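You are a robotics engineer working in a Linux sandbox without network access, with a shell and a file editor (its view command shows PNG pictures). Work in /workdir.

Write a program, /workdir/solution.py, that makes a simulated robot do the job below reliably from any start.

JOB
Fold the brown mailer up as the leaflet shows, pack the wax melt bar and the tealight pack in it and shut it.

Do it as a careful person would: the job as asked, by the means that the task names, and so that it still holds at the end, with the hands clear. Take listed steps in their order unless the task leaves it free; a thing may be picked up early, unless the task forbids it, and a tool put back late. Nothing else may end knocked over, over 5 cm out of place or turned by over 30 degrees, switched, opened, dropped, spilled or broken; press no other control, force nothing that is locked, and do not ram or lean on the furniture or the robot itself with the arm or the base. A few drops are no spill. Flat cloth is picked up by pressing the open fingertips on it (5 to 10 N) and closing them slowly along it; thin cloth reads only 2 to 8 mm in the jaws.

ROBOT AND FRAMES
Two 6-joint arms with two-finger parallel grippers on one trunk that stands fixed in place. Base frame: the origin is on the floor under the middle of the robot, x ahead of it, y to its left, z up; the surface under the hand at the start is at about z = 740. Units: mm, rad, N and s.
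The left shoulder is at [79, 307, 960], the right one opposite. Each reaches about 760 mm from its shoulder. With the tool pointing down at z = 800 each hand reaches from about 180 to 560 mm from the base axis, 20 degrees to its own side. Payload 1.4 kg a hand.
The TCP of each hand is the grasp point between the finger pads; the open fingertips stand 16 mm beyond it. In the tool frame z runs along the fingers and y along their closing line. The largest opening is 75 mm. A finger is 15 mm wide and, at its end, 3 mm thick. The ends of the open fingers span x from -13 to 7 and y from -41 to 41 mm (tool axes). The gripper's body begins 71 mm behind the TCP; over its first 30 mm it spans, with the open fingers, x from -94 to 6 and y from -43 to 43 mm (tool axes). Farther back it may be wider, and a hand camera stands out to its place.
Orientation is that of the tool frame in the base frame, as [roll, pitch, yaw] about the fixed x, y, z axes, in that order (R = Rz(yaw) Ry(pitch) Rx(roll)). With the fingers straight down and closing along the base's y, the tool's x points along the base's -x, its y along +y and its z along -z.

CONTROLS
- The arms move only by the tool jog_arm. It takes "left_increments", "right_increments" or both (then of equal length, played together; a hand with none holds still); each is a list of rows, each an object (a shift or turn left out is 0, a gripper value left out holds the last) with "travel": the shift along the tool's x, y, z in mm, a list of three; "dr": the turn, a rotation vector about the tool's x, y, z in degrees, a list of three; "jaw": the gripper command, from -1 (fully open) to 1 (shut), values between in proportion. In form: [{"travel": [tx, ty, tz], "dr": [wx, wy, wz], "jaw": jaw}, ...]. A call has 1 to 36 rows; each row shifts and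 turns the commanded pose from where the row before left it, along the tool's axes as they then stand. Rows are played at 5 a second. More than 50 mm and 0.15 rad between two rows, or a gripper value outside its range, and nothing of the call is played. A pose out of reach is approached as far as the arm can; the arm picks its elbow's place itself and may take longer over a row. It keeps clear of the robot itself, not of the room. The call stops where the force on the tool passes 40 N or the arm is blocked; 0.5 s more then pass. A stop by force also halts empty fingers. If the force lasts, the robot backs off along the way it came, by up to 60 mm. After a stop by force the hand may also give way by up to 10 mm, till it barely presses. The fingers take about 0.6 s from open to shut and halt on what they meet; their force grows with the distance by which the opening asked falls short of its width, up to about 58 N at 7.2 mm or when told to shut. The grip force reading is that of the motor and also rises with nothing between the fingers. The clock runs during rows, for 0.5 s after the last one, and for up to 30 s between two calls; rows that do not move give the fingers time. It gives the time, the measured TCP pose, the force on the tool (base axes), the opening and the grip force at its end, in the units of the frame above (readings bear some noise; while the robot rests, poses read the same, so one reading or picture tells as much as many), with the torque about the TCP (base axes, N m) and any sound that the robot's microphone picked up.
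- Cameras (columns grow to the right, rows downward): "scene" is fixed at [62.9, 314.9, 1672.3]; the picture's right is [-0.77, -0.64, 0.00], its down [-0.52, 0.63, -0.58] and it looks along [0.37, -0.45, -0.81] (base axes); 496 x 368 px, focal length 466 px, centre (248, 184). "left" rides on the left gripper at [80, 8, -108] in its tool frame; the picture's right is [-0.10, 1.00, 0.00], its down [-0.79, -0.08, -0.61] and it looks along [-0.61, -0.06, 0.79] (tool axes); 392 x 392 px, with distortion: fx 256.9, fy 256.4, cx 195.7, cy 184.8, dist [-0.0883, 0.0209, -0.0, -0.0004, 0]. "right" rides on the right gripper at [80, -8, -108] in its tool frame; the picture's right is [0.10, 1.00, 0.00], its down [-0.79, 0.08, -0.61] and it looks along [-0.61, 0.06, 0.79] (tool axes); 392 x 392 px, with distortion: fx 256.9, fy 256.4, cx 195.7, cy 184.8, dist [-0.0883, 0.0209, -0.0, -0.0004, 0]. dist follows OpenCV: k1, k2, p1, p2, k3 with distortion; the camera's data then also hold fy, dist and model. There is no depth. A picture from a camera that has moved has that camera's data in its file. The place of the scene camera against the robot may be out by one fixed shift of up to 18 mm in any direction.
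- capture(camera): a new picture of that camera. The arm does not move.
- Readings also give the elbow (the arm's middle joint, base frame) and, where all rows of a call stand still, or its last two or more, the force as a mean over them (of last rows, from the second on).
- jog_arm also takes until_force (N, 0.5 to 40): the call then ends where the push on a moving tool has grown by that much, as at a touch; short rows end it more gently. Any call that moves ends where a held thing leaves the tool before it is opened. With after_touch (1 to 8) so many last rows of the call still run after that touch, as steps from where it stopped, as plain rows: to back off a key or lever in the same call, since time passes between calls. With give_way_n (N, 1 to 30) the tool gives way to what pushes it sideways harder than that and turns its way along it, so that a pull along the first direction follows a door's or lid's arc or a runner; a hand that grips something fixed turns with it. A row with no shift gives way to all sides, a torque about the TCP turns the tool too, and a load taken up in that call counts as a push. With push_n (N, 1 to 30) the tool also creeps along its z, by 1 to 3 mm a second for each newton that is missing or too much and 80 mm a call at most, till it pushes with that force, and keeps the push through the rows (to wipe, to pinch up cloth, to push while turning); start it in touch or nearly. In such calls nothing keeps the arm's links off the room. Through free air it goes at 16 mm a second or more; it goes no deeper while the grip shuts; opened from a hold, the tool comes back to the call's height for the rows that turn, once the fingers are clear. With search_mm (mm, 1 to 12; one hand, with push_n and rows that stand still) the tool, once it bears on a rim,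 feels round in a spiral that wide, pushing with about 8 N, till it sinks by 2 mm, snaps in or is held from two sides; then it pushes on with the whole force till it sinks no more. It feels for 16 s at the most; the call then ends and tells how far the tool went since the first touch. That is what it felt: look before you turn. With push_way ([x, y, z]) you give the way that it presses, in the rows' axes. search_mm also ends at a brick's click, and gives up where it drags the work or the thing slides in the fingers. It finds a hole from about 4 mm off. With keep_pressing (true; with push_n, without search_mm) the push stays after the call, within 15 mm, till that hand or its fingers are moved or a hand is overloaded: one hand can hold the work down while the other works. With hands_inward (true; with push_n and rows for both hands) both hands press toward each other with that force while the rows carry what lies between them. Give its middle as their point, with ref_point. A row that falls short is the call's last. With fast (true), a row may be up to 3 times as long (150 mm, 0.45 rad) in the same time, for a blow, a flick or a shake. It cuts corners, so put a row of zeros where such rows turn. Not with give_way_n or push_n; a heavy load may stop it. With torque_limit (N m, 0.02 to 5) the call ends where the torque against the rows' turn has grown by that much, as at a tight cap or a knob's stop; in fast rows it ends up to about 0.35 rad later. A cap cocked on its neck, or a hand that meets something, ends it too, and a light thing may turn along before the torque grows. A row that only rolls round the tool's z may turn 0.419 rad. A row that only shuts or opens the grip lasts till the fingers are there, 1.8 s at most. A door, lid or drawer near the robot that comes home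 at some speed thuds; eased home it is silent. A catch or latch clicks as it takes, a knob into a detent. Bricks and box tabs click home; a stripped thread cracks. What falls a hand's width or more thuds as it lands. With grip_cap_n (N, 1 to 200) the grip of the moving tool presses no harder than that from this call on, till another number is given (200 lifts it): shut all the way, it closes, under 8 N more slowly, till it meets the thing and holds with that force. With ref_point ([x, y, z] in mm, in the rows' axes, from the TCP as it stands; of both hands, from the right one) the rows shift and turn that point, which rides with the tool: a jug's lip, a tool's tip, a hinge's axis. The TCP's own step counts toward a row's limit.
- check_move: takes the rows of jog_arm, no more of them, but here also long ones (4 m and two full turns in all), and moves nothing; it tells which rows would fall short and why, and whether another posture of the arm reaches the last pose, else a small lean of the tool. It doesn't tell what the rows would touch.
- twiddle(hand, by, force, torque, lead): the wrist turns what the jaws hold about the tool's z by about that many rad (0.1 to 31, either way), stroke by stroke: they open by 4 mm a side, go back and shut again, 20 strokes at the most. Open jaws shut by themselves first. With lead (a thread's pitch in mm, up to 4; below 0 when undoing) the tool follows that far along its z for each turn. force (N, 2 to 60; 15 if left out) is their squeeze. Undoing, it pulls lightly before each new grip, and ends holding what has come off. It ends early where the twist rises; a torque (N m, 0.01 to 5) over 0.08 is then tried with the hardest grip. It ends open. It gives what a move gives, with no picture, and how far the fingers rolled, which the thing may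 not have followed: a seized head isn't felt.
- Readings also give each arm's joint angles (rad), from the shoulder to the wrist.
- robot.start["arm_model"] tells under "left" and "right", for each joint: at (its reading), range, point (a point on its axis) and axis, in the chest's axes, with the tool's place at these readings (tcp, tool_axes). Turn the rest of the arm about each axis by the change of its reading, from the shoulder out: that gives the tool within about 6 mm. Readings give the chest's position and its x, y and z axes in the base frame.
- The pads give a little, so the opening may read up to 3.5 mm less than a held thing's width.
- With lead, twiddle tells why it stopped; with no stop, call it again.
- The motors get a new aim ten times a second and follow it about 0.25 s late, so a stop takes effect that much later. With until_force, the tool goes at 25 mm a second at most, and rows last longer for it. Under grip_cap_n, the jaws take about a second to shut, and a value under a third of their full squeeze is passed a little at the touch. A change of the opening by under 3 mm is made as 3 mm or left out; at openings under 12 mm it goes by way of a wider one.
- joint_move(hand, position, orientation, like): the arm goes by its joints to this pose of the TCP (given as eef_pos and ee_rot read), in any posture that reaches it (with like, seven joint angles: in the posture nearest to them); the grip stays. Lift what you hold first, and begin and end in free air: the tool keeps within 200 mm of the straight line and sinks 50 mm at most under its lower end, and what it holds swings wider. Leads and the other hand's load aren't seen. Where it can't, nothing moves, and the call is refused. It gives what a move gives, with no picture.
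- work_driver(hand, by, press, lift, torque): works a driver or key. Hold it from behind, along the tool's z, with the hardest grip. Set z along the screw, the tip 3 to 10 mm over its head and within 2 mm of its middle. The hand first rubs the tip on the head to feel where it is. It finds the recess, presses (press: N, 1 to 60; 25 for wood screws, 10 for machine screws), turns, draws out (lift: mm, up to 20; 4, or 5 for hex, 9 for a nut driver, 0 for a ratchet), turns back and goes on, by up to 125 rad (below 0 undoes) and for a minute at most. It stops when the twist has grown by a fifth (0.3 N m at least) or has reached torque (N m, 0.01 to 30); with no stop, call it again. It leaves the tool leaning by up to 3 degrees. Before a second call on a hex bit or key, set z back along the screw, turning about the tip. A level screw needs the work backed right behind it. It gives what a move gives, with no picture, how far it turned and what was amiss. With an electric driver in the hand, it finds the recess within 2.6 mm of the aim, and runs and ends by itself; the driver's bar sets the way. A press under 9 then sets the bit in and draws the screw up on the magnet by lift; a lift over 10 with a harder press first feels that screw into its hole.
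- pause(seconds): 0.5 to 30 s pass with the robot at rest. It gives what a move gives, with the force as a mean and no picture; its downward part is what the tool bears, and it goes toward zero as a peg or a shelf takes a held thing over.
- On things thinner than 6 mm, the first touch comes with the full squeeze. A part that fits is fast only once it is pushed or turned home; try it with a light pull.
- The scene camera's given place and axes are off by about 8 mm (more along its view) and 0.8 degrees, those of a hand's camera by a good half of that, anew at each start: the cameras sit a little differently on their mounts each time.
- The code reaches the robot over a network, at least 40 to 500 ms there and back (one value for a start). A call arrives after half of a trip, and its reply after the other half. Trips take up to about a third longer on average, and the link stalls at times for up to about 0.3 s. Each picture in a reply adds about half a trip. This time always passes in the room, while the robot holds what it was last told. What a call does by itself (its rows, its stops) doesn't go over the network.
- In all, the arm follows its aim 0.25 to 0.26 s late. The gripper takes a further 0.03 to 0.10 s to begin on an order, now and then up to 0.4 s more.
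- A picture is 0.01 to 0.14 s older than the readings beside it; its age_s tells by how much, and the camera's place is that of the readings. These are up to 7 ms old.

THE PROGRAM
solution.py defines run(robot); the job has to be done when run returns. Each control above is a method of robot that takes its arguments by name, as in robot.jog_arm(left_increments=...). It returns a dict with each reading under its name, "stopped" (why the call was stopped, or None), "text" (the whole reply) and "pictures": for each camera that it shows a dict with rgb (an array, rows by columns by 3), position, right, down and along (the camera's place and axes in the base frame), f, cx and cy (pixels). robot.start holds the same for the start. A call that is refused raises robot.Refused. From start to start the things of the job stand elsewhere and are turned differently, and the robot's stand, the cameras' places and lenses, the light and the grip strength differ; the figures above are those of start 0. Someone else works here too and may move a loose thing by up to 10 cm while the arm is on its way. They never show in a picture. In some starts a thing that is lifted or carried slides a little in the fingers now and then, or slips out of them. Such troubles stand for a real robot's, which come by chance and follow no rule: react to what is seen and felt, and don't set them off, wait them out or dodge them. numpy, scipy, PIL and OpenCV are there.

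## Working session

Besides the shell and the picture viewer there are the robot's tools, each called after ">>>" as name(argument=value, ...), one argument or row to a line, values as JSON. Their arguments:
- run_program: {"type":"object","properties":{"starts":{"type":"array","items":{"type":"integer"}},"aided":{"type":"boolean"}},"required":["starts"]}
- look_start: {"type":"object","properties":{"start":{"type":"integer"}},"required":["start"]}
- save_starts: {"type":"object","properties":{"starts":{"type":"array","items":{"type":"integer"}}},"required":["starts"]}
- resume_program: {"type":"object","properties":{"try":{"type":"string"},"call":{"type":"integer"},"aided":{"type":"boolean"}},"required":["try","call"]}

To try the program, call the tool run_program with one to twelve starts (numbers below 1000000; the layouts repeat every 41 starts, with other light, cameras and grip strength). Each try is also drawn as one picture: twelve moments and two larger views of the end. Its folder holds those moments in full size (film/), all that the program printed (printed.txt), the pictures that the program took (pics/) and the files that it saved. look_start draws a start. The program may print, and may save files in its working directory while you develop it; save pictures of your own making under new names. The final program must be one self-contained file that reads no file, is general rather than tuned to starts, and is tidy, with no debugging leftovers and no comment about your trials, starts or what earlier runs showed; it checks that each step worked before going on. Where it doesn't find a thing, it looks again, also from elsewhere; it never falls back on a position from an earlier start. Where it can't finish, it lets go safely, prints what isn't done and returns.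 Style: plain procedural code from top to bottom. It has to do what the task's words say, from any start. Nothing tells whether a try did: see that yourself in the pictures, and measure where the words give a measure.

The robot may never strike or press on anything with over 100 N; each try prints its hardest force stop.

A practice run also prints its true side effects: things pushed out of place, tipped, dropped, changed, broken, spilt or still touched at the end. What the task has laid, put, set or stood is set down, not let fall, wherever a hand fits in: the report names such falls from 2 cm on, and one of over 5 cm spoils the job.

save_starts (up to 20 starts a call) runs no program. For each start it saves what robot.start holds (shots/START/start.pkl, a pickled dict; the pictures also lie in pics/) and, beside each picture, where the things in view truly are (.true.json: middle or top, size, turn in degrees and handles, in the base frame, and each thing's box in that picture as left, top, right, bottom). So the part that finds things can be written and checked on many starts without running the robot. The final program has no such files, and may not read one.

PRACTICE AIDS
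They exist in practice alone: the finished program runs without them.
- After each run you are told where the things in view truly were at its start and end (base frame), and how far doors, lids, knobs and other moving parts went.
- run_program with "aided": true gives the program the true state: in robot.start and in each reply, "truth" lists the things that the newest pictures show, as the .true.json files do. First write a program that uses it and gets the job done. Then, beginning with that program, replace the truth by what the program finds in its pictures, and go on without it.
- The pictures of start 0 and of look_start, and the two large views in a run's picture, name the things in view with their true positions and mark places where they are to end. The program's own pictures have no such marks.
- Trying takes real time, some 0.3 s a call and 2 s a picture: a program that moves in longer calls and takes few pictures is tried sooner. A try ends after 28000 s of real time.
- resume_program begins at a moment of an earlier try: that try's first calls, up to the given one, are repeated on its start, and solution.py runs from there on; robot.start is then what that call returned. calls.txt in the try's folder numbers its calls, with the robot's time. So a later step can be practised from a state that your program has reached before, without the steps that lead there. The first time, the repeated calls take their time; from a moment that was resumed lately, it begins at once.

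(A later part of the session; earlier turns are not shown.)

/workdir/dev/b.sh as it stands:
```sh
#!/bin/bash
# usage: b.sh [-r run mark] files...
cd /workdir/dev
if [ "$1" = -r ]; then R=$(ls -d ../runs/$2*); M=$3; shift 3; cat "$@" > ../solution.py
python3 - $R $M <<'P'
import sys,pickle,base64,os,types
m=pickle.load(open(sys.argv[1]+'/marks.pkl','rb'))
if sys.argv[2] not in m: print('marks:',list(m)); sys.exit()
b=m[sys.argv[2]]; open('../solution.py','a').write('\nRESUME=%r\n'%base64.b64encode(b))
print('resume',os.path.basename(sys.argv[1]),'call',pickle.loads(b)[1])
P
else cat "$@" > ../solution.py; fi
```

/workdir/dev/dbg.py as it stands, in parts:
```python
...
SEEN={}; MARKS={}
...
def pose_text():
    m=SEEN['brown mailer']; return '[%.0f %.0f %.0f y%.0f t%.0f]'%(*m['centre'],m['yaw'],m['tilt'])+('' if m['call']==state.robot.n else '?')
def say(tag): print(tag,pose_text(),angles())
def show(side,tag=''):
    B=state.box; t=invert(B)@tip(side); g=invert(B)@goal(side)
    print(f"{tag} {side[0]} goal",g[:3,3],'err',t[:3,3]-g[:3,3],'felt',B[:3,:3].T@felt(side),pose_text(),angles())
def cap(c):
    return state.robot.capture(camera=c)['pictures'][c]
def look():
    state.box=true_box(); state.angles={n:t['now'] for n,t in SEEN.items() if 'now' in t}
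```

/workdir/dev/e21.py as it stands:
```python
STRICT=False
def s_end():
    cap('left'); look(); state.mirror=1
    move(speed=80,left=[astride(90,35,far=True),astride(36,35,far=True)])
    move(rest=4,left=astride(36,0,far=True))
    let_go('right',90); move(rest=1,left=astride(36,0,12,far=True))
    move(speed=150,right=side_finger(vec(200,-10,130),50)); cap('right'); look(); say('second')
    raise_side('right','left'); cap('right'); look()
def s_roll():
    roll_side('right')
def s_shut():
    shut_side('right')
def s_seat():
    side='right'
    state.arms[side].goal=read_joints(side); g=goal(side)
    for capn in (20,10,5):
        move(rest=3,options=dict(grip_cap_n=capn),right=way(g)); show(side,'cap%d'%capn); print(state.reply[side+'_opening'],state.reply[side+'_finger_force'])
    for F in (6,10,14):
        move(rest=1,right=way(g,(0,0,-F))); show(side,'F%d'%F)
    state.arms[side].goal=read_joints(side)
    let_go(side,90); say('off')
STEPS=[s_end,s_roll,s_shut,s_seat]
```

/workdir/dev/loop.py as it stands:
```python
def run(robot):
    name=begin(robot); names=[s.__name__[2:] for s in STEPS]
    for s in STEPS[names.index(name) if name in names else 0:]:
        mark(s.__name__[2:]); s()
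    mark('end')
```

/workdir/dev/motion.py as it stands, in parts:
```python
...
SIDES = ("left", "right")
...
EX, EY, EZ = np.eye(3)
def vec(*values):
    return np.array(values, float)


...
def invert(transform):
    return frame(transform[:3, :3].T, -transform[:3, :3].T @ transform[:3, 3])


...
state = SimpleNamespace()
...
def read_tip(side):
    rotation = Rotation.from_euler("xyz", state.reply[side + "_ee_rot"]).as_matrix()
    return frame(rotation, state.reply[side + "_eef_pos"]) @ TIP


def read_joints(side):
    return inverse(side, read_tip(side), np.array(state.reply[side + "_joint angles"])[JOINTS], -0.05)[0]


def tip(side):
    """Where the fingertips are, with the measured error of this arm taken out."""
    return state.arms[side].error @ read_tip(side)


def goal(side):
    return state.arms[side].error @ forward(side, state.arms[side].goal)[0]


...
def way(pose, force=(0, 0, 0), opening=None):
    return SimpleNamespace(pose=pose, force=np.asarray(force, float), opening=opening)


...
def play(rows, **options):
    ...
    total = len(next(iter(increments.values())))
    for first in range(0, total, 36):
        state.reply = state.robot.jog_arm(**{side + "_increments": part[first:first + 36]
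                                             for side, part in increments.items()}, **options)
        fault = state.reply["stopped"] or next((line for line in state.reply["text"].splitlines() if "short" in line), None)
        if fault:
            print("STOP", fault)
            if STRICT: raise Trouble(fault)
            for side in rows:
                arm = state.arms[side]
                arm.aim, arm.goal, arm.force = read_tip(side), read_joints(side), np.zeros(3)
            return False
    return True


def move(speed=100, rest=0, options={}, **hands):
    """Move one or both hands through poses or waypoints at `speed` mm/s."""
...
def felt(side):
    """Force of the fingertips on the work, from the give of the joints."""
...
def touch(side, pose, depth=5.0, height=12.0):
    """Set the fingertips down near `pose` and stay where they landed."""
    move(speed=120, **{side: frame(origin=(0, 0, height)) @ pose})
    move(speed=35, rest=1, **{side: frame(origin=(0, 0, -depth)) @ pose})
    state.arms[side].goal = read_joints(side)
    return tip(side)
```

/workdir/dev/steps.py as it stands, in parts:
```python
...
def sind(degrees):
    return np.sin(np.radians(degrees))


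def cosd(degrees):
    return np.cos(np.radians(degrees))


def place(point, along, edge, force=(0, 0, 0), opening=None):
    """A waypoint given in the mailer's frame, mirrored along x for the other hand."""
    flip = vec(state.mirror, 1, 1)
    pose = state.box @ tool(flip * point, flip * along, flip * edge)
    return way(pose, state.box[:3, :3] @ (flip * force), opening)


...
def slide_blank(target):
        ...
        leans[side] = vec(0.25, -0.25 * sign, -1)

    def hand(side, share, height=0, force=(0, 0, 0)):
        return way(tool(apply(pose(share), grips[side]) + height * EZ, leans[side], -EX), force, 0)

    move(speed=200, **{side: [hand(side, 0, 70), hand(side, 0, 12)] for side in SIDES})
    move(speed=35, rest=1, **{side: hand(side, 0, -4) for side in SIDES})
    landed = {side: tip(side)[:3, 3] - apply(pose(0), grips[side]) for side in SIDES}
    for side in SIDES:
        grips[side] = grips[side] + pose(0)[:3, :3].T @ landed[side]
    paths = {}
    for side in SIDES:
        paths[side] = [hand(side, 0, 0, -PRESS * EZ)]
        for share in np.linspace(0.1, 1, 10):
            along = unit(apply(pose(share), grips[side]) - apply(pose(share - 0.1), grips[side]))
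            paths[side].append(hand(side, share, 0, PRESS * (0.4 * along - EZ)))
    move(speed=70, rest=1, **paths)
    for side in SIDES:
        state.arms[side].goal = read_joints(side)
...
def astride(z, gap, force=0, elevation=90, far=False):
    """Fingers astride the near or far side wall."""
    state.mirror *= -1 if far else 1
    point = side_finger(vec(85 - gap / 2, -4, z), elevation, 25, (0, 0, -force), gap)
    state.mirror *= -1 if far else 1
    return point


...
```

>>> resume_program(
  try="047_start35",
  call=221,
  aided=true,
)

```text
start 35: the program ran to its end; ended at 479 s after 28 calls; force stops 0; side effects: order box left side is still touched; order box left inner is still touched; picture: runs/048_start35/film.png
truly, at the start (base frame, mm): brown mailer middle [486.0, 11.0, 741.0], turned -92.0 degrees; wax melt bar middle [470.0, 294.0, 749.0], turned -107.0 degrees; brown mailer inside top [490.0, 10.0, 743.0], turned -92.0 degrees; tealight pack middle [482.0, -339.0, 749.0], turned -95.0 degrees; brown mailer left front ear middle [407.0, 120.0, 741.0], turned to -0.0 degrees (shut 90.0, open 0.0); brown mailer front wall middle [403.0, 13.0, 741.0], turned to 0.0 degrees (shut 90.0, open 0.0); brown mailer left outer wall middle [489.0, 130.0, 741.0], turned to -0.0 degrees (shut 90.0, open 0.0); brown mailer left wall top middle [490.0, 165.0, 741.0], turned to -0.0 degrees (shut 90.0, open 0.0); brown mailer left inner wall middle [491.0, 199.0, 741.0], turned to -0.0 degrees (shut 90.0, open 0.0); brown mailer right front ear middle [401.0, -95.0, 741.0], turned to -0.0 degrees (shut 90.0, open 0.0); brown mailer left back ear middle [570.0, 116.0, 741.0], turned to 0.0 degrees (shut 90.0, open 0.0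); brown mailer back wall middle [569.0, 8.0, 741.0], turned to -0.0 degrees (shut 90.0, open 0.0); brown mailer right outer wall middle [482.0, -109.0, 741.0], turned to -0.0 degrees (shut 90.0, open 0.0); brown mailer right wall top middle [481.0, -144.0, 741.0], turned to -0.0 degrees (shut 90.0, open 0.0); brown mailer right back ear middle [564.0, -99.0, 741.0], turned to 0.0 degrees (shut 90.0, open 0.0); brown mailer right inner wall middle [480.0, -178.0, 741.0], turned to -0.0 degrees (shut 90.0, open 0.0)
truly, at the end (base frame, mm): brown mailer middle [416.0, -27.0, 741.0], turned -77.0 degrees; wax melt bar middle [465.0, 261.0, 749.0], turned -107.0 degrees; brown mailer inside top [420.0, -26.0, 743.0], turned -77.0 degrees; tealight pack middle [482.0, -339.0, 749.0], turned -95.0 degrees; brown mailer left front ear middle [369.0, 49.0, 772.0], turned to 89.5 degrees (shut 90.0, open 0.0); brown mailer left inner wall middle [398.0, 52.0, 775.0], turned to 98.2 degrees (shut 90.0, open 0.0); brown mailer left outer wall middle [397.0, 59.0, 773.0], turned to 90.0 degrees (shut 90.0, open 0.0); brown mailer left wall top middle [397.0, 55.0, 805.0], turned to 82.2 degrees (shut 90.0, open 0.0); brown mailer front wall middle [365.0, -39.0, 773.0], turned to 88.6 degrees (shut 90.0, open 0.0); brown mailer left lid wing middle [460.0, 85.0, 852.0], turned to 0.1 degrees (shut 90.0, open 0.0); brown mailer back wall middle [466.0, -16.0, 773.0], turned to 90.0 degrees (shut 90.0, open 0.0); brown mailer lid middle [482.0, -13.0, 852.0], turned to -18.9 degrees (shut 90.0, open 0.0); brown mailer tuck flap middle [507.0, -7.0, 925.0], turned to -1.4 degrees (shut 90.0, open 0.0); brown mailer right lid wing middle [504.0, -110.0, 851.0], turned to -1.3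 degrees (shut 90.0, open 0.0); brown mailer right front ear middle [406.0, -118.0, 772.0], turned to 87.2 degrees (shut 90.0, open 0.0); brown mailer right back ear middle [464.0, -107.0, 772.0], turned to 81.4 degrees (shut 90.0, open 0.0)
truly, parts that move: brown mailer left front ear turns from 90 (shut) to 0 (open) degrees: -0 at the start, -0 to 90 on the way, 89.5 at the end; brown mailer front wall turns from 90 (shut) to 0 (open) degrees: 0 at the start, 0 to 88.6 on the way, 88.6 at the end; brown mailer left outer wall turns from 90 (shut) to 0 (open) degrees: -0 at the start, -0 to 90.4 on the way, 90 at the end; brown mailer left wall top turns from 90 (shut) to 0 (open) degrees: -0 at the start, -0 to 94.2 on the way, 82.2 at the end; brown mailer left inner wall turns from 90 (shut) to 0 (open) degrees: -0 at the start, -0 to 110.1 on the way, 98.2 at the end; brown mailer right front ear turns from 90 (shut) to 0 (open) degrees: -0 at the start, -0 to 91 on the way, 87.2 at the end; brown mailer left back ear turns from 90 (shut) to 0 (open) degrees: 0 at the start, 0 to 0 on the way, 0 at the end; brown mailer back wall turns from 90 (shut) to 0 (open) degrees: -0 at the start, -0 to 91.2 on the way, 90 at the end
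second [415 -26 742 y-78 t0] bw=91 fw=89 lbe=90? lfe=90 liw=98 low=90 lt=82 l=-18 rbe=81 rfe=87 rlw=-1 tf=-1?
lifted [412 -19 753 y-78 t7] bw=91 fw=89 lbe=90? lfe=90 liw=98 low=90 lt=82 l=-18 rbe=81 rfe=87? rlw=-1? tf=-1?
scooped [416 -28 742 y-78 t0] bw=91 fw=89 lbe=90? lfe=90 liw=98 low=90 lt=82 l=-18? rbe=81 rfe=87? rlw=-1 tf=-1?
up [416 -27 742 y-78 t0] bw=90 fw=89 lbe=90? lfe=90 liw=98 low=90 lt=82 l=-18 rbe=81 rfe=87 rlw=-1 tf=-1?
over r goal [81. -4. 75.] err [-14.7  31.9  53.9] felt [  6.1 -10.  -17.9] [416 -27 742 y-78 t0] bw=90 fw=89 lbe=90? lfe=90 liw=98 low=90 lt=82 l=-18 rbe=81 rfe=87 rlw=-1 tf=-1
level r goal [66. -4. 54.] err [-16.8  36.   55.5] felt [  0.5  -1.1 -13.2] [416 -27 741 y-78 t0] bw=90 fw=89 lbe=90? lfe=90 liw=98 low=90 lt=82 l=-18 rbe=81 rfe=87 rlw=-1 tf=-1
65 r goal [74.5 -4.  13.5] err [-21.6  51.4  64.1] felt [  0.1   5.  -19.9] [416 -27 741 y-77 t0] bw=90 fw=89 lbe=90? lfe=90 liw=98 low=90 lt=82 l=-18 rbe=81 rfe=87 rlw=-1 tf=-1?
shut r goal [85.1 -4.  18. ] err [-17.4  51.1  57.8] felt [  2.3  -0.2 -11.1] [416 -27 741 y-77 t0] bw=90 fw=89 lbe=90? lfe=90 liw=98 low=90 lt=82 l=-18 rbe=81 rfe=87 rlw=-1 tf=-1?
0.0
cap20 r goal [67.6 47.1 75.8] err [-8.5 33.9 72.6] felt [ -0.9   7.7 -16. ] [416 -27 741 y-77 t0] bw=90 fw=89 lbe=90? lfe=90 liw=98 low=90 lt=82 l=-20 rbe=81 rfe=87 rlw=-1 tf=-1
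0.0 44.3
cap10 r goal [67.6 47.1 75.8] err [-8.4 33.9 72.7] felt [ -0.9   7.8 -16.1] [416 -27 741 y-77 t0] bw=90 fw=89 lbe=90? lfe=90 liw=98 low=90 lt=82 l=-20 rbe=81 rfe=87 rlw=-1 tf=-1
0.0 44.1
cap5 r goal [67.6 47.1 75.8] err [-8.4 33.9 72.8] felt [ -0.9   7.7 -16.1] [416 -27 741 y-77 t0] bw=90 fw=89 lbe=90? lfe=90 liw=98 low=90 lt=82 l=-20 rbe=81 rfe=87 rlw=-1 tf=-1
0.0 43.8
F6 r goal [67.6 47.1 75.8] err [-2.6 21.6 53.9] felt [ -0.9   6.9 -19.4] [416 -27 741 y-77 t0] bw=90 fw=89 lbe=90? lfe=90 liw=98 low=90 lt=82 l=-19 rbe=81 rfe=87 rlw=-1 tf=-1
F10 r goal [67.6 47.1 75.8] err [ 0.9  4.8 32.8] felt [ -0.6   6.5 -20.7] [416 -27 741 y-77 t0] bw=90 fw=89 lbe=90? lfe=90 liw=98 low=90 lt=82 l=-19 rbe=81 rfe=87 rlw=-1 tf=-1
F14 r goal [67.6 47.1 75.8] err [  5.3 -12.6   9.8] felt [  0.2   3.8 -19.7] [416 -27 741 y-77 t0] bw=90 fw=89 lbe=90? lfe=90 liw=98 low=90 lt=82 l=-19 rbe=81 rfe=87 rlw=-1 tf=-1?
off [416 -27 742 y-77 t0] bw=90 fw=89 lbe=90? lfe=90 liw=98 low=90 lt=82 l=-19 rbe=81 rfe=87 rlw=-1 tf=-1
```

View /workdir/runs/048_start35/film.png

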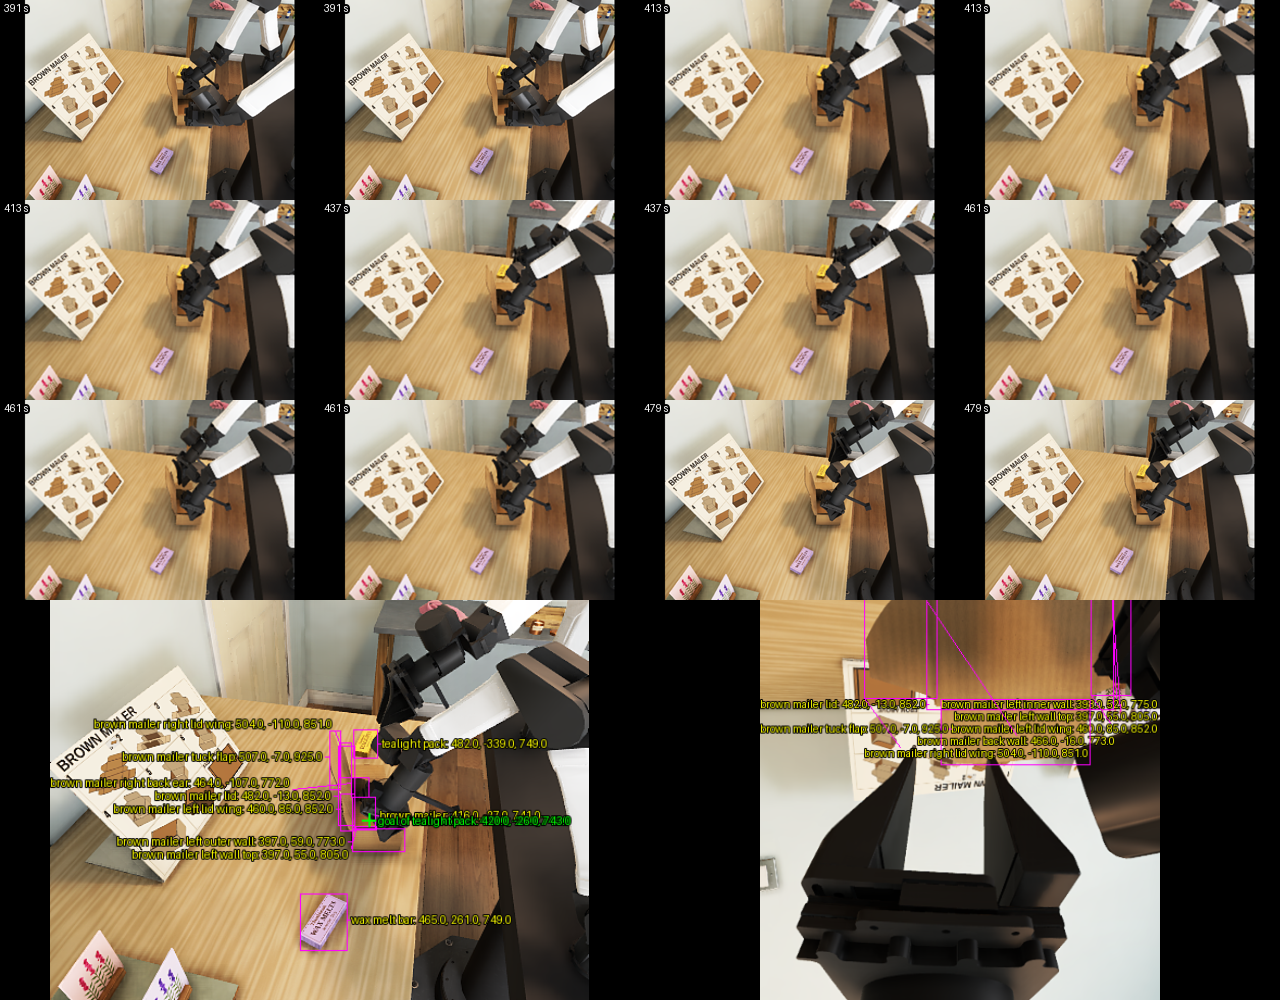

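```bash
cd /workdir/runs/048_start35; tail -32 calls.txt | cut -c1-220; cat printed.txt | head -30; ls pics film
```

```text
218 422.6 s jog_arm
219 424.2 s jog_arm
220 426.9 s jog_arm
221 429.5 s jog_arm
222 429.7 s capture
223 432.0 s jog_arm
224 433.9 s jog_arm
225 436.7 s jog_arm
226 438.0 s jog_arm
227 440.8 s jog_arm
228 441.0 s capture
229 443.0 s jog_arm
230 443.2 s capture
231 445.1 s jog_arm
232 446.9 s jog_arm
233 448.9 s jog_arm
234 452.4 s jog_arm
235 454.1 s jog_arm
236 454.4 s capture
237 456.4 s jog_arm
238 458.4 s jog_arm
239 461.1 s jog_arm
240 464.6 s jog_arm
241 464.8 s capture
242 467.3 s jog_arm
243 469.0 s jog_arm
244 470.6 s jog_arm
245 472.2 s jog_arm
246 473.3 s jog_arm
247 474.5 s jog_arm
248 475.6 s jog_arm
249 478.6 s jog_arm
second [415 -26 742 y-78 t0] bw=91 fw=89 lbe=90? lfe=90 liw=98 low=90 lt=82 l=-18 rbe=81 rfe=87 rlw=-1 tf=-1?
lifted [412 -19 753 y-78 t7] bw=91 fw=89 lbe=90? lfe=90 liw=98 low=90 lt=82 l=-18 rbe=81 rfe=87? rlw=-1? tf=-1?
scooped [416 -28 742 y-78 t0] bw=91 fw=89 lbe=90? lfe=90 liw=98 low=90 lt=82 l=-18? rbe=81 rfe=87? rlw=-1 tf=-1?
up [416 -27 742 y-78 t0] bw=90 fw=89 lbe=90? lfe=90 liw=98 low=90 lt=82 l=-18 rbe=81 rfe=87 rlw=-1 tf=-1?
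over r goal [81. -4. 75.] err [-14.7  31.9  53.9] felt [  6.1 -10.  -17.9] [416 -27 742 y-78 t0] bw=90 fw=89 lbe=90? lfe=90 liw=98 low=90 lt=82 l=-18 rbe=81 rfe=87 rlw=-1 tf=-1
level r goal [66. -4. 54.] err [-16.8  36.   55.5] felt [  0.5  -1.1 -13.2] [416 -27 741 y-78 t0] bw=90 fw=89 lbe=90? lfe=90 liw=98 low=90 lt=82 l=-18 rbe=81 rfe=87 rlw=-1 tf=-1
65 r goal [74.5 -4.  13.5] err [-21.6  51.4  64.1] felt [  0.1   5.  -19.9] [416 -27 741 y-77 t0] bw=90 fw=89 lbe=90? lfe=90 liw=98 low=90 lt=82 l=-18 rbe=81 rfe=87 rlw=-1 tf=-1?
shut r goal [85.1 -4.  18. ] err [-17.4  51.1  57.8] felt [  2.3  -0.2 -11.1] [416 -27 741 y-77 t0] bw=90 fw=89 lbe=90? lfe=90 liw=98 low=90 lt=82 l=-18 rbe=81 rfe=87 rlw=-1 tf=-1?
0.0
cap20 r goal [67.6 47.1 75.8] err [-8.5 33.9 72.6] felt [ -0.9   7.7 -16. ] [416 -27 741 y-77 t0] bw=90 fw=89 lbe=90? lfe=90 liw=98 low=90 lt=82 l=-20 rbe=81 rfe=87 rlw=-1 tf=-1
0.0 44.3
cap10 r goal [67.6 47.1 75.8] err [-8.4 33.9 72.7] felt [ -0.9   7.8 -16.1] [416 -27 741 y-77 t0] bw=90 fw=89 lbe=90? lfe=90 liw=98 low=90 lt=82 l=-20 rbe=81 rfe=87 rlw=-1 tf=-1
0.0 44.1
cap5 r goal [67.6 47.1 75.8] err [-8.4 33.9 72.8] felt [ -0.9   7.7 -16.1] [416 -27 741 y-77 t0] bw=90 fw=89 lbe=90? lfe=90 liw=98 low=90 lt=82 l=-20 rbe=81 rfe=87 rlw=-1 tf=-1
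0.0 43.8
F6 r goal [67.6 47.1 75.8] err [-2.6 21.6 53.9] felt [ -0.9   6.9 -19.4] [416 -27 741 y-77 t0] bw=90 fw=89 lbe=90? lfe=90 liw=98 low=90 lt=82 l=-19 rbe=81 rfe=87 rlw=-1 tf=-1
F10 r goal [67.6 47.1 75.8] err [ 0.9  4.8 32.8] felt [ -0.6   6.5 -20.7] [416 -27 741 y-77 t0] bw=90 fw=89 lbe=90? lfe=90 liw=98 low=90 lt=82 l=-19 rbe=81 rfe=87 rlw=-1 tf=-1
F14 r goal [67.6 47.1 75.8] err [  5.3 -12.6   9.8] felt [  0.2   3.8 -19.7] [416 -27 741 y-77 t0] bw=90 fw=89 lbe=90? lfe=90 liw=98 low=90 lt=82 l=-19 rbe=81 rfe=87 rlw=-1 tf=-1?
off [416 -27 742 y-77 t0] bw=90 fw=89 lbe=90? lfe=90 liw=98 low=90 lt=82 l=-19 rbe=81 rfe=87 rlw=-1 tf=-1
film:
00_391s.png
01_391s.png
02_413s.png
03_413s.png
04_413s.png
05_437s.png
06_437s.png
07_461s.png
08_461s.png
09_461s.png
10_479s.png
11_479s.png

pics:
274_left.json
274_left.png
281_right.json
281_right.png
283_right.json
283_right.png
289_right.json
289_right.png
295_right.json
295_right.png
```

```bash
cd /workdir/runs; cut -c1-200 047_start35/printed.txt | head -40; grep -l STOP */printed.txt; cat 048_start35/pics/281_right.json | head -30; ls 048_start35
```

```text
cap5 l goal [-85.  -0.  42.] err [-2.6 -5.  -6.2] felt [ 0.1  0.9 -1.5] [411 -21 742 y-80 t0] bw=91 fw=85 lbe=90? lfe=90 liw=107 low=90 lt=70 l=-18? rbe=85 rfe=84 tf=-2?
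10.7 4.9
slide l goal [-85.  -0.  38.] err [-3.3 -5.7 -4.9] felt [  0.3   1.3 -10.5] [411 -21 742 y-80 t0] bw=91 fw=85 lbe=90? lfe=90 liw=107 low=90 lt=70 l=-18? rbe=85 rfe=84 tf=-2?
slide l goal [-85.  -0.  32.] err [-3.7 -6.  -6.8] felt [  0.1   0.9 -13.5] [411 -21 742 y-80 t0] bw=91 fw=85 lbe=90? lfe=90 liw=108 low=90 lt=69 l=-18? rbe=85 rfe=84 tf=-2?
slide l goal [-85.  -0.  22.] err [ -6.   -9.6 -19.5] felt [-1.3 -1.2 -9.5] [410 -20 741 y-79 t0] bw=91 fw=85 lbe=90? lfe=90 liw=110 low=90 lt=69 l=-18? rbe=85 rfe=84 tf=-2?
open [410 -21 741 y-79 t0] bw=91 fw=85 lbe=90? lfe=90 liw=110 low=90 lt=69 l=-18? rbe=85 rfe=84 tf=-2?
cap8 l goal [-85.  -0.  42.] err [-5.9  1.2 -6.2] felt [-0.4 -1.5  6.4] [411 -19 742 y-80 t0] bw=91 fw=85 lbe=90? lfe=90 liw=110 low=90 lt=70 l=-18? rbe=84 rfe=84 tf=-2?
9.0 19.9
slide l goal [-85.  -0.  38.] err [-6.3 -0.  -4.2] felt [  0.5   1.6 -11.6] [411 -19 742 y-80 t0] bw=91 fw=85 lbe=90? lfe=90 liw=110 low=90 lt=70 l=-18? rbe=84 rfe=84 tf=-2?
slide l goal [-85.  -0.  32.] err [-6.  -0.9  0.2] felt [  0.7   2.3 -17.9] [410 -19 742 y-80 t0] bw=91 fw=85 lbe=90? lfe=90 liw=105 low=90 lt=75 l=-18? rbe=84 rfe=84 tf=-2?
SOUND heard: click
slide l goal [-85.  -0.  22.] err [-8.2 -2.5  6.8] felt [  1.3   3.7 -25. ] [410 -19 742 y-80 t0] bw=91 fw=88 lbe=90? lfe=90 liw=98 low=90 lt=82 l=-18? rbe=84 rfe=84 tf=-2?
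open [411 -19 741 y-80 t0] bw=91 fw=88 lbe=90? lfe=89 liw=97 low=90 lt=83 l=-18? rbe=84 rfe=84 tf=-2?
full [411 -20 742 y-80 t0] bw=91 fw=88 lbe=90? lfe=90 liw=97 low=90 lt=84 l=-18? rbe=85 rfe=84 tf=-2?
pitch l goal [-85.  -0.  42.] err [ 3.  -7.4 -8.9] felt [-1.8 -0.2 -3.3] [413 -28 742 y-79 t0] bw=91 fw=88 lbe=90? lfe=90 liw=95 low=90 lt=86 l=-18? rbe=87 rfe=86 tf=-2?
pitch l goal [-85.  -0.  42.] err [10.5 -7.  -7.6] felt [-2.4  0.3 -3.1] [415 -36 742 y-79 t0] bw=91 fw=88 lbe=90? lfe=90 liw=92 low=90 lt=89 l=-18? rbe=89 rfe=89 tf=-2?
pitch l goal [-85.  -0.  42.] err [15.7 -7.2 -6.3] felt [-2.7  0.9 -3.3] [417 -42 743 y-78 t1] bw=91 fw=89 lbe=90? lfe=90 liw=86 low=90 lt=94 l=-18? rbe=91 rfe=91 tf=-2?
pitch l goal [-85.  -0.  42.] err [ 3.2 -6.3 -8.7] felt [-0.8 -0.2 -4. ] [413 -29 742 y-78 t0] bw=91 fw=89 lbe=90? lfe=89 liw=98 low=90 lt=82 l=-18? rbe=88 rfe=88 tf=-2?
off [413 -29 742 y-78 t0] bw=91 fw=89 lbe=90? lfe=89 liw=97 low=90 lt=82 l=-18? rbe=88 rfe=88 tf=-2?
010_start35/printed.txt
012_start35/printed.txt
016_start9/printed.txt
020_start35/printed.txt
024_start34/printed.txt
025_start34/printed.txt
028_start9/printed.txt
029_start9/printed.txt
033_start35/printed.txt
040_start35/printed.txt
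042_start35/printed.txt
046_start35/printed.txt
{"position": [347.1, -296.8, 929.5], "right": [-0.3702, 0.6665, 0.647], "down": [0.3768, -0.5289, 0.7605], "along": [0.8492, 0.5253, -0.0553], "f": 256.9, "cx": 195.7, "cy": 184.8, "fy": 256.4, "dist": [-0.0883, 0.0209, -0.0, -0.0004, 0], "model": "radial", "age_s": 0.033}calls.txt
film
film.png
marks.pkl
pics
printed.txt
solution.py
```

```bash
cd /workdir/dev; grep STOP ../runs/046_start35/printed.txt; python3 - <<'P'
s=open('motion.py').read()
s=s.replace("""            for side in rows:
                arm = state.arms[side]
                arm.aim, arm.goal""","""            for side in SIDES:
                arm = state.arms[side]
                arm.aim, arm.goal""")
open('motion.py','w').write(s)
s=open('e21.py').read()
s=s.replace("    cap('left'); look(); state.mirror=1\n","    cap('left'); look(); state.mirror=1\n    a=state.arms['right']; a.aim,a.goal,a.force=read_tip('right'),read_joints('right'),np.zeros(3)\n")
open('e21.py','w').write(s)
P
./b.sh -r 047 end motion.py dbg.py steps.py e21.py loop.py
```

```text
STOP stopped in row 3 (left hand): the arm was blocked; the commanded pose is now the measured one
resume 047_start35 call 221
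```

>>> resume_program(
  try="047_start35",
  call=221,
  aided=true,
)

```text
start 35: the program ran to its end; ended at 478 s after 28 calls; force stops 0; side effects: order box left side is still touched; order box left inner is still touched; picture: runs/049_start35/film.png
truly, at the start (base frame, mm): brown mailer middle [486.0, 11.0, 741.0], turned -92.0 degrees; wax melt bar middle [470.0, 294.0, 749.0], turned -107.0 degrees; brown mailer inside top [490.0, 10.0, 743.0], turned -92.0 degrees; tealight pack middle [482.0, -339.0, 749.0], turned -95.0 degrees; brown mailer left front ear middle [407.0, 120.0, 741.0], turned to -0.0 degrees (shut 90.0, open 0.0); brown mailer front wall middle [403.0, 13.0, 741.0], turned to 0.0 degrees (shut 90.0, open 0.0); brown mailer left outer wall middle [489.0, 130.0, 741.0], turned to -0.0 degrees (shut 90.0, open 0.0); brown mailer left wall top middle [490.0, 165.0, 741.0], turned to -0.0 degrees (shut 90.0, open 0.0); brown mailer left inner wall middle [491.0, 199.0, 741.0], turned to -0.0 degrees (shut 90.0, open 0.0); brown mailer right front ear middle [401.0, -95.0, 741.0], turned to -0.0 degrees (shut 90.0, open 0.0); brown mailer left back ear middle [570.0, 116.0, 741.0], turned to 0.0 degrees (shut 90.0, open 0.0); brown mailer back wall middle [569.0, 8.0, 741.0], turned to -0.0 degrees (shut 90.0, open 0.0); brown mailer right outer wall middle [482.0, -109.0, 741.0], turned to -0.0 degrees (shut 90.0, open 0.0); brown mailer right wall top middle [481.0, -144.0, 741.0], turned to -0.0 degrees (shut 90.0, open 0.0); brown mailer right back ear middle [564.0, -99.0, 741.0], turned to 0.0 degrees (shut 90.0, open 0.0); brown mailer right inner wall middle [480.0, -178.0, 741.0], turned to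 -0.0 degrees (shut 90.0, open 0.0)
truly, at the end (base frame, mm): brown mailer middle [417.0, -21.0, 741.0], turned -76.0 degrees; wax melt bar middle [465.0, 261.0, 749.0], turned -107.0 degrees; brown mailer inside top [421.0, -20.0, 743.0], turned -76.0 degrees; tealight pack middle [482.0, -339.0, 749.0], turned -95.0 degrees; brown mailer left front ear middle [368.0, 54.0, 772.0], turned to 89.9 degrees (shut 90.0, open 0.0); brown mailer left inner wall middle [397.0, 58.0, 775.0], turned to 97.6 degrees (shut 90.0, open 0.0); brown mailer left outer wall middle [395.0, 64.0, 773.0], turned to 90.4 degrees (shut 90.0, open 0.0); brown mailer left wall top middle [396.0, 60.0, 805.0], turned to 82.9 degrees (shut 90.0, open 0.0); brown mailer right wall top middle [438.0, -104.0, 806.0], turned to 69.5 degrees (shut 90.0, open 0.0); brown mailer right front ear middle [409.0, -111.0, 772.0], turned to 89.5 degrees (shut 90.0, open 0.0); brown mailer right inner wall middle [437.0, -100.0, 776.0], turned to 109.1 degrees (shut 90.0, open 0.0); brown mailer front wall middle [366.0, -34.0, 773.0], turned to 88.6 degrees (shut 90.0, open 0.0); brown mailer right outer wall middle [438.0, -107.0, 773.0], turned to 89.9 degrees (shut 90.0, open 0.0); brown mailer left lid wing middle [459.0, 92.0, 852.0], turned to 0.1 degrees (shut 90.0, open 0.0); brown mailer back wall middle [467.0, -9.0, 773.0], turned to 89.4 degrees (shut 90.0, open 0.0); brown mailer right back ear middle [466.0, -97.0, 772.0], turned to 89.5 degrees (shut 90.0, open 0.0)
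truly, parts that move: brown mailer left front ear turns from 90 (shut) to 0 (open) degrees: -0 at the start, -0 to 89.9 on the way, 89.9 at the end; brown mailer front wall turns from 90 (shut) to 0 (open) degrees: 0 at the start, 0 to 88.6 on the way, 88.6 at the end; brown mailer left outer wall turns from 90 (shut) to 0 (open) degrees: -0 at the start, -0 to 90.4 on the way, 90.4 at the end; brown mailer left wall top turns from 90 (shut) to 0 (open) degrees: -0 at the start, -0 to 82.9 on the way, 82.9 at the end; brown mailer left inner wall turns from 90 (shut) to 0 (open) degrees: -0 at the start, -0 to 98.1 on the way, 97.6 at the end; brown mailer right front ear turns from 90 (shut) to 0 (open) degrees: -0 at the start, -0 to 90.1 on the way, 89.5 at the end; brown mailer left back ear turns from 90 (shut) to 0 (open) degrees: 0 at the start, 0 to 89.5 on the way, 89.5 at the end; brown mailer back wall turns from 90 (shut) to 0 (open) degrees: -0 at the start, -0 to 91.2 on the way, 89.4 at the end
second [412 -27 742 y-78 t0] bw=91 fw=89 lbe=90 lfe=90 liw=98 low=90 lt=82 l=-18 rbe=81? rfe=87? tf=-2?
lifted [411 -19 753 y-78 t7] bw=91 fw=89 lbe=90 lfe=90 liw=98 low=90 lt=82 l=-18 rbe=81? rfe=87? tf=-2?
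scooped [415 -24 741 y-78 t0] bw=91 fw=89 lbe=90? lfe=90 liw=98 low=90 lt=83 l=-18? rbe=81 rfe=87 riw=6 row=11 rt=7 tf=-2?
up [416 -22 741 y-77 t0] bw=89? fw=89 lbe=90? lfe=90 liw=98 low=90 lt=83 l=-18? rbe=89 rfe=89 riw=-1 row=88 rt=-1 tf=-2?
over r goal [81. -4. 75.] err [ 7.7 -6.4 -9.1] felt [-6.1  6.1 -0.7] [417 -22 741 y-76 t0] bw=89? fw=89 lbe=90? lfe=90 liw=98 low=90 lt=83 l=-18? rbe=90 rfe=90 riw=12 row=90 rt=32 tf=-2?
level r goal [66. -4. 54.] err [-1.  -3.1 -2.9] felt [ 0.8  0.  -0.1] [417 -22 741 y-76 t0] bw=89 fw=89 lbe=90? lfe=90 liw=98 low=90 lt=83 l=-18? rbe=90 rfe=90 riw=10 row=90 rt=84 tf=-2?
65 r goal [74.5 -4.  13.5] err [-1.4 -2.9  3.1] felt [ 0.2  1.4 -3.9] [417 -22 741 y-76 t0] bw=89 fw=89 lbe=90? lfe=90 liw=98 low=90 lt=83 l=-18? rbe=90 rfe=90 riw=56 row=90 rt=99 tf=-2?
shut r goal [85.1 -4.  18. ] err [-0.2 -0.2 -0.2] felt [ 1.7 -1.2  4.3] [417 -21 742 y-76 t0] bw=89 fw=89 lbe=90? lfe=90 liw=98 low=90 lt=83 l=-18? rbe=90 rfe=90 riw=112 row=90 rt=68 tf=-2?
8.6
cap20 r goal [84.9 -4.2 17.8] err [1.3 0.3 0.1] felt [ 1.1 -1.3  4. ] [417 -21 742 y-76 t0] bw=89 fw=89 lbe=90? lfe=90 liw=98 low=90 lt=83 l=-18? rbe=90 rfe=90 riw=112 row=90 rt=68 tf=-2?
9.0 24.5
cap10 r goal [84.9 -4.2 17.8] err [1.3 0.3 0.2] felt [ 1.1 -1.3  3.9] [417 -21 742 y-76 t0] bw=89 fw=89 lbe=90? lfe=90 liw=98 low=90 lt=83 l=-18? rbe=90 rfe=90 riw=112 row=90 rt=68 tf=-2?
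9.2 12.7
cap5 r goal [84.9 -4.2 17.8] err [1.4 0.2 0.2] felt [ 1.1 -1.2  3.9] [417 -21 742 y-76 t0] bw=89 fw=89 lbe=90? lfe=90 liw=98 low=90 lt=83 l=-18? rbe=90 rfe=90 riw=111 row=90 rt=69 tf=-2?
9.4 6.8
F6 r goal [84.9 -4.2 17.8] err [ 2.  -0.7 -0.6] felt [ 1.1 -1.3 -1.8] [417 -21 741 y-76 t0] bw=89 fw=89 lbe=90? lfe=90 liw=98 low=90 lt=83 l=-18? rbe=90 rfe=90 riw=111 row=90 rt=69 tf=-2?
F10 r goal [84.9 -4.2 17.8] err [ 2.5 -1.5 -1.1] felt [ 1.  -1.2 -5.9] [417 -21 741 y-76 t0] bw=89 fw=89 lbe=90? lfe=90 liw=98 low=90 lt=83 l=-18? rbe=90 rfe=90 riw=111 row=90 rt=69 tf=-2?
F14 r goal [84.9 -4.2 17.8] err [ 3.  -3.4 -2. ] felt [ 1.  -1.2 -9.7] [417 -21 741 y-76 t0] bw=89 fw=89 lbe=90? lfe=90 liw=98 low=90 lt=83 l=-18? rbe=90 rfe=90 riw=111 row=90 rt=69 tf=-2?
off [417 -21 741 y-76 t0] bw=89 fw=89 lbe=90? lfe=90 liw=98 low=90 lt=83 l=-18? rbe=90 rfe=90 riw=109 row=90 rt=70 tf=-2?
```

```bash
cd /workdir/dev; cat > e22.py <<'P'
STRICT=False
def s_end():
    cap('right'); look(); side='right'
    move(rest=1,options=dict(grip_cap_n=200),right=way(goal(side)))
    def f(z,F=0): return place(vec(84,-4,z),vec(0,0.3,-1),-EY,(0,0,-F),0)
    move(speed=100,right=[f(110),f(85)])
    landed=touch(side,f(68).pose); show(side,'landed'); cap('right')
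    for F in (4,8,12,16,19):
        move(rest=1,right=way(landed,(0,0,-F))); show(side,'F%d'%F)
    move(right=[way(landed),f(100)]); say('off')
STEPS=[s_end]
P
./b.sh -r 049 end motion.py dbg.py steps.py e22.py loop.py
```

```text
resume 049_start35 call 249
```

>>> resume_program(
  try="049_start35",
  call=249,
  aided=true,
)

```text
start 35: the program ran to its end; ended at 491 s after 12 calls; force stops 0; side effects: order box left side is still touched; order box left inner is still touched; picture: runs/050_start35/film.png
truly, at the start (base frame, mm): brown mailer middle [486.0, 11.0, 741.0], turned -92.0 degrees; wax melt bar middle [470.0, 294.0, 749.0], turned -107.0 degrees; brown mailer inside top [490.0, 10.0, 743.0], turned -92.0 degrees; tealight pack middle [482.0, -339.0, 749.0], turned -95.0 degrees; brown mailer left front ear middle [407.0, 120.0, 741.0], turned to -0.0 degrees (shut 90.0, open 0.0); brown mailer front wall middle [403.0, 13.0, 741.0], turned to 0.0 degrees (shut 90.0, open 0.0); brown mailer left outer wall middle [489.0, 130.0, 741.0], turned to -0.0 degrees (shut 90.0, open 0.0); brown mailer left wall top middle [490.0, 165.0, 741.0], turned to -0.0 degrees (shut 90.0, open 0.0); brown mailer left inner wall middle [491.0, 199.0, 741.0], turned to -0.0 degrees (shut 90.0, open 0.0); brown mailer right front ear middle [401.0, -95.0, 741.0], turned to -0.0 degrees (shut 90.0, open 0.0); brown mailer left back ear middle [570.0, 116.0, 741.0], turned to 0.0 degrees (shut 90.0, open 0.0); brown mailer back wall middle [569.0, 8.0, 741.0], turned to -0.0 degrees (shut 90.0, open 0.0); brown mailer right outer wall middle [482.0, -109.0, 741.0], turned to -0.0 degrees (shut 90.0, open 0.0); brown mailer right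 wall top middle [481.0, -144.0, 741.0], turned to -0.0 degrees (shut 90.0, open 0.0); brown mailer right back ear middle [564.0, -99.0, 741.0], turned to 0.0 degrees (shut 90.0, open 0.0); brown mailer right inner wall middle [480.0, -178.0, 741.0], turned to -0.0 degrees (shut 90.0, open 0.0)
truly, at the end (base frame, mm): brown mailer middle [417.0, -21.0, 741.0], turned -76.0 degrees; wax melt bar middle [465.0, 261.0, 749.0], turned -107.0 degrees; brown mailer inside top [421.0, -20.0, 743.0], turned -76.0 degrees; tealight pack middle [482.0, -339.0, 749.0], turned -95.0 degrees; brown mailer left front ear middle [368.0, 54.0, 772.0], turned to 89.9 degrees (shut 90.0, open 0.0); brown mailer left inner wall middle [397.0, 58.0, 775.0], turned to 97.5 degrees (shut 90.0, open 0.0); brown mailer left outer wall middle [395.0, 64.0, 773.0], turned to 90.4 degrees (shut 90.0, open 0.0); brown mailer left wall top middle [396.0, 60.0, 805.0], turned to 83.0 degrees (shut 90.0, open 0.0); brown mailer right wall top middle [438.0, -104.0, 806.0], turned to 69.9 degrees (shut 90.0, open 0.0); brown mailer right inner wall middle [437.0, -100.0, 776.0], turned to 108.0 degrees (shut 90.0, open 0.0); brown mailer right outer wall middle [438.0, -107.0, 773.0], turned to 89.8 degrees (shut 90.0, open 0.0); brown mailer right lid wing middle [508.0, -102.0, 852.0], turned to 0.0 degrees (shut 90.0, open 0.0); brown mailer right front ear middle [409.0, -111.0, 772.0], turned to 89.5 degrees (shut 90.0, open 0.0); brown mailer right back ear middle [466.0, -97.0, 772.0], turned to 89.5 degrees (shut 90.0, open 0.0); brown mailer front wall middle [366.0, -34.0, 773.0], turned to 88.6 degrees (shut 90.0, open 0.0); brown mailer left lid wing middle [459.0, 92.0, 852.0],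 turned to 0.1 degrees (shut 90.0, open 0.0)
truly, parts that move: brown mailer left front ear turns from 90 (shut) to 0 (open) degrees: -0 at the start, -0 to 89.9 on the way, 89.9 at the end; brown mailer front wall turns from 90 (shut) to 0 (open) degrees: 0 at the start, 0 to 88.6 on the way, 88.6 at the end; brown mailer left outer wall turns from 90 (shut) to 0 (open) degrees: -0 at the start, -0 to 90.4 on the way, 90.4 at the end; brown mailer left wall top turns from 90 (shut) to 0 (open) degrees: -0 at the start, -0 to 83 on the way, 83 at the end; brown mailer left inner wall turns from 90 (shut) to 0 (open) degrees: -0 at the start, -0 to 98.1 on the way, 97.5 at the end; brown mailer right front ear turns from 90 (shut) to 0 (open) degrees: -0 at the start, -0 to 90.1 on the way, 89.5 at the end; brown mailer left back ear turns from 90 (shut) to 0 (open) degrees: 0 at the start, 0 to 0 on the way, 0 at the end; brown mailer back wall turns from 90 (shut) to 0 (open) degrees: -0 at the start, -0 to 91.2 on the way, 89.4 at the end
landed r goal [85.  -7.2 68.2] err [-0.  0.  0.] felt [-0.8  2.7 -8.1] [417 -21 741 y-76 t0] bw=89? fw=89 lbe=90? lfe=90 liw=98 low=90 lt=83 l=-18? rbe=90 rfe=90 riw=108 row=90 rt=70 tf=-2?
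F4 r goal [85.  -7.2 68.2] err [ 0.2 -0.5 -0.3] felt [-0.4  0.9 -8.4] [417 -21 741 y-76 t0] bw=89? fw=89 lbe=90? lfe=90 liw=98 low=90 lt=83 l=-18? rbe=90 rfe=90 riw=108 row=90 rt=70 tf=-2?
F8 r goal [85.  -7.2 68.2] err [ 0.5 -0.9 -0.7] felt [ -0.4   0.9 -12.4] [417 -21 741 y-76 t0] bw=89? fw=89 lbe=90? lfe=90 liw=98 low=90 lt=83 l=-18? rbe=90 rfe=90 riw=108 row=90 rt=70 tf=-2?
F12 r goal [85.  -7.2 68.2] err [ 0.5 -1.1 -1.5] felt [ -0.4   0.8 -16. ] [417 -21 741 y-76 t0] bw=89? fw=89 lbe=90? lfe=90 liw=98 low=90 lt=83 l=-18? rbe=90 rfe=90 riw=108 row=90 rt=70 tf=-2?
F16 r goal [85.  -7.2 68.2] err [ 0.6 -1.6 -2. ] felt [ -0.4   0.7 -19.9] [417 -21 741 y-76 t0] bw=89? fw=89 lbe=90? lfe=90 liw=98 low=90 lt=83 l=-18? rbe=90 rfe=90 riw=108 row=90 rt=71 tf=-2?
F19 r goal [85.  -7.2 68.2] err [ 0.7 -2.2 -2.4] felt [ -0.3   0.7 -22.7] [417 -21 741 y-76 t0] bw=89? fw=89 lbe=90? lfe=90 liw=98 low=90 lt=83 l=-18? rbe=90 rfe=90 riw=107 row=90 rt=71 tf=-2?
off [417 -21 741 y-76 t0] bw=89? fw=89 lbe=90? lfe=90 liw=98 low=90 lt=83 l=-18? rbe=90 rfe=90 riw=108 row=90 rt=70 tf=-2?
```

```bash
cd /workdir/dev; cat > e22.py <<'P'
STRICT=False
def fine(side,tag):
    o,t,i=[SEEN[side+' '+n]['now'] for n in ('outer wall','wall top','inner wall')]
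    p=vec(88.2,1.5)
    for a,l in ((o,63.1),(o+t,6.9),(o+t+i,63.8)): p=p+l*vec(cosd(a),sind(a))
    B=state.box; tp=invert(B)@tip(side)
    print(tag,'o %.1f t %.1f i %.1f sum %.1f tab x %.2f z %.2f'%(o,t,i,t+i,*p),'open',state.reply[side+'_opening'],'grip',state.reply[side+'_finger_force'],'tip',tp[:3,3],'felt',B[:3,:3].T@felt(side),pose_text())
def s_end():
    cap('right'); look(); side='right'; fine(side,'start')
    move(speed=100,right=[astride(100,30),astride(14,30)]); fine(side,'down')
    for c in (1.5,3,5,8):
        move(rest=10,options=dict(grip_cap_n=c),right=astride(14,0)); fine(side,'cap%g'%c)
    move(rest=4,right=astride(14,25)); fine(side,'open')
    move(speed=60,right=astride(40,25))
    move(rest=8,options=dict(grip_cap_n=12),right=astride(40,0)); fine(side,'cap12')
    for F in (10,18,25):
        r=state.reply=state.robot.jog_arm(right_increments=[dict(jaw=1.0)]*10,push_n=F,push_way=(goal(side)[:3,:3].T@-EZ).tolist()); fine(side,'push%d'%F); print(r['stopped'], r['text'][:300].replace('\n',' | '))
STEPS=[s_end]
P
./b.sh -r 049 end motion.py dbg.py steps.py e22.py loop.py
```

```text
resume 049_start35 call 249
```

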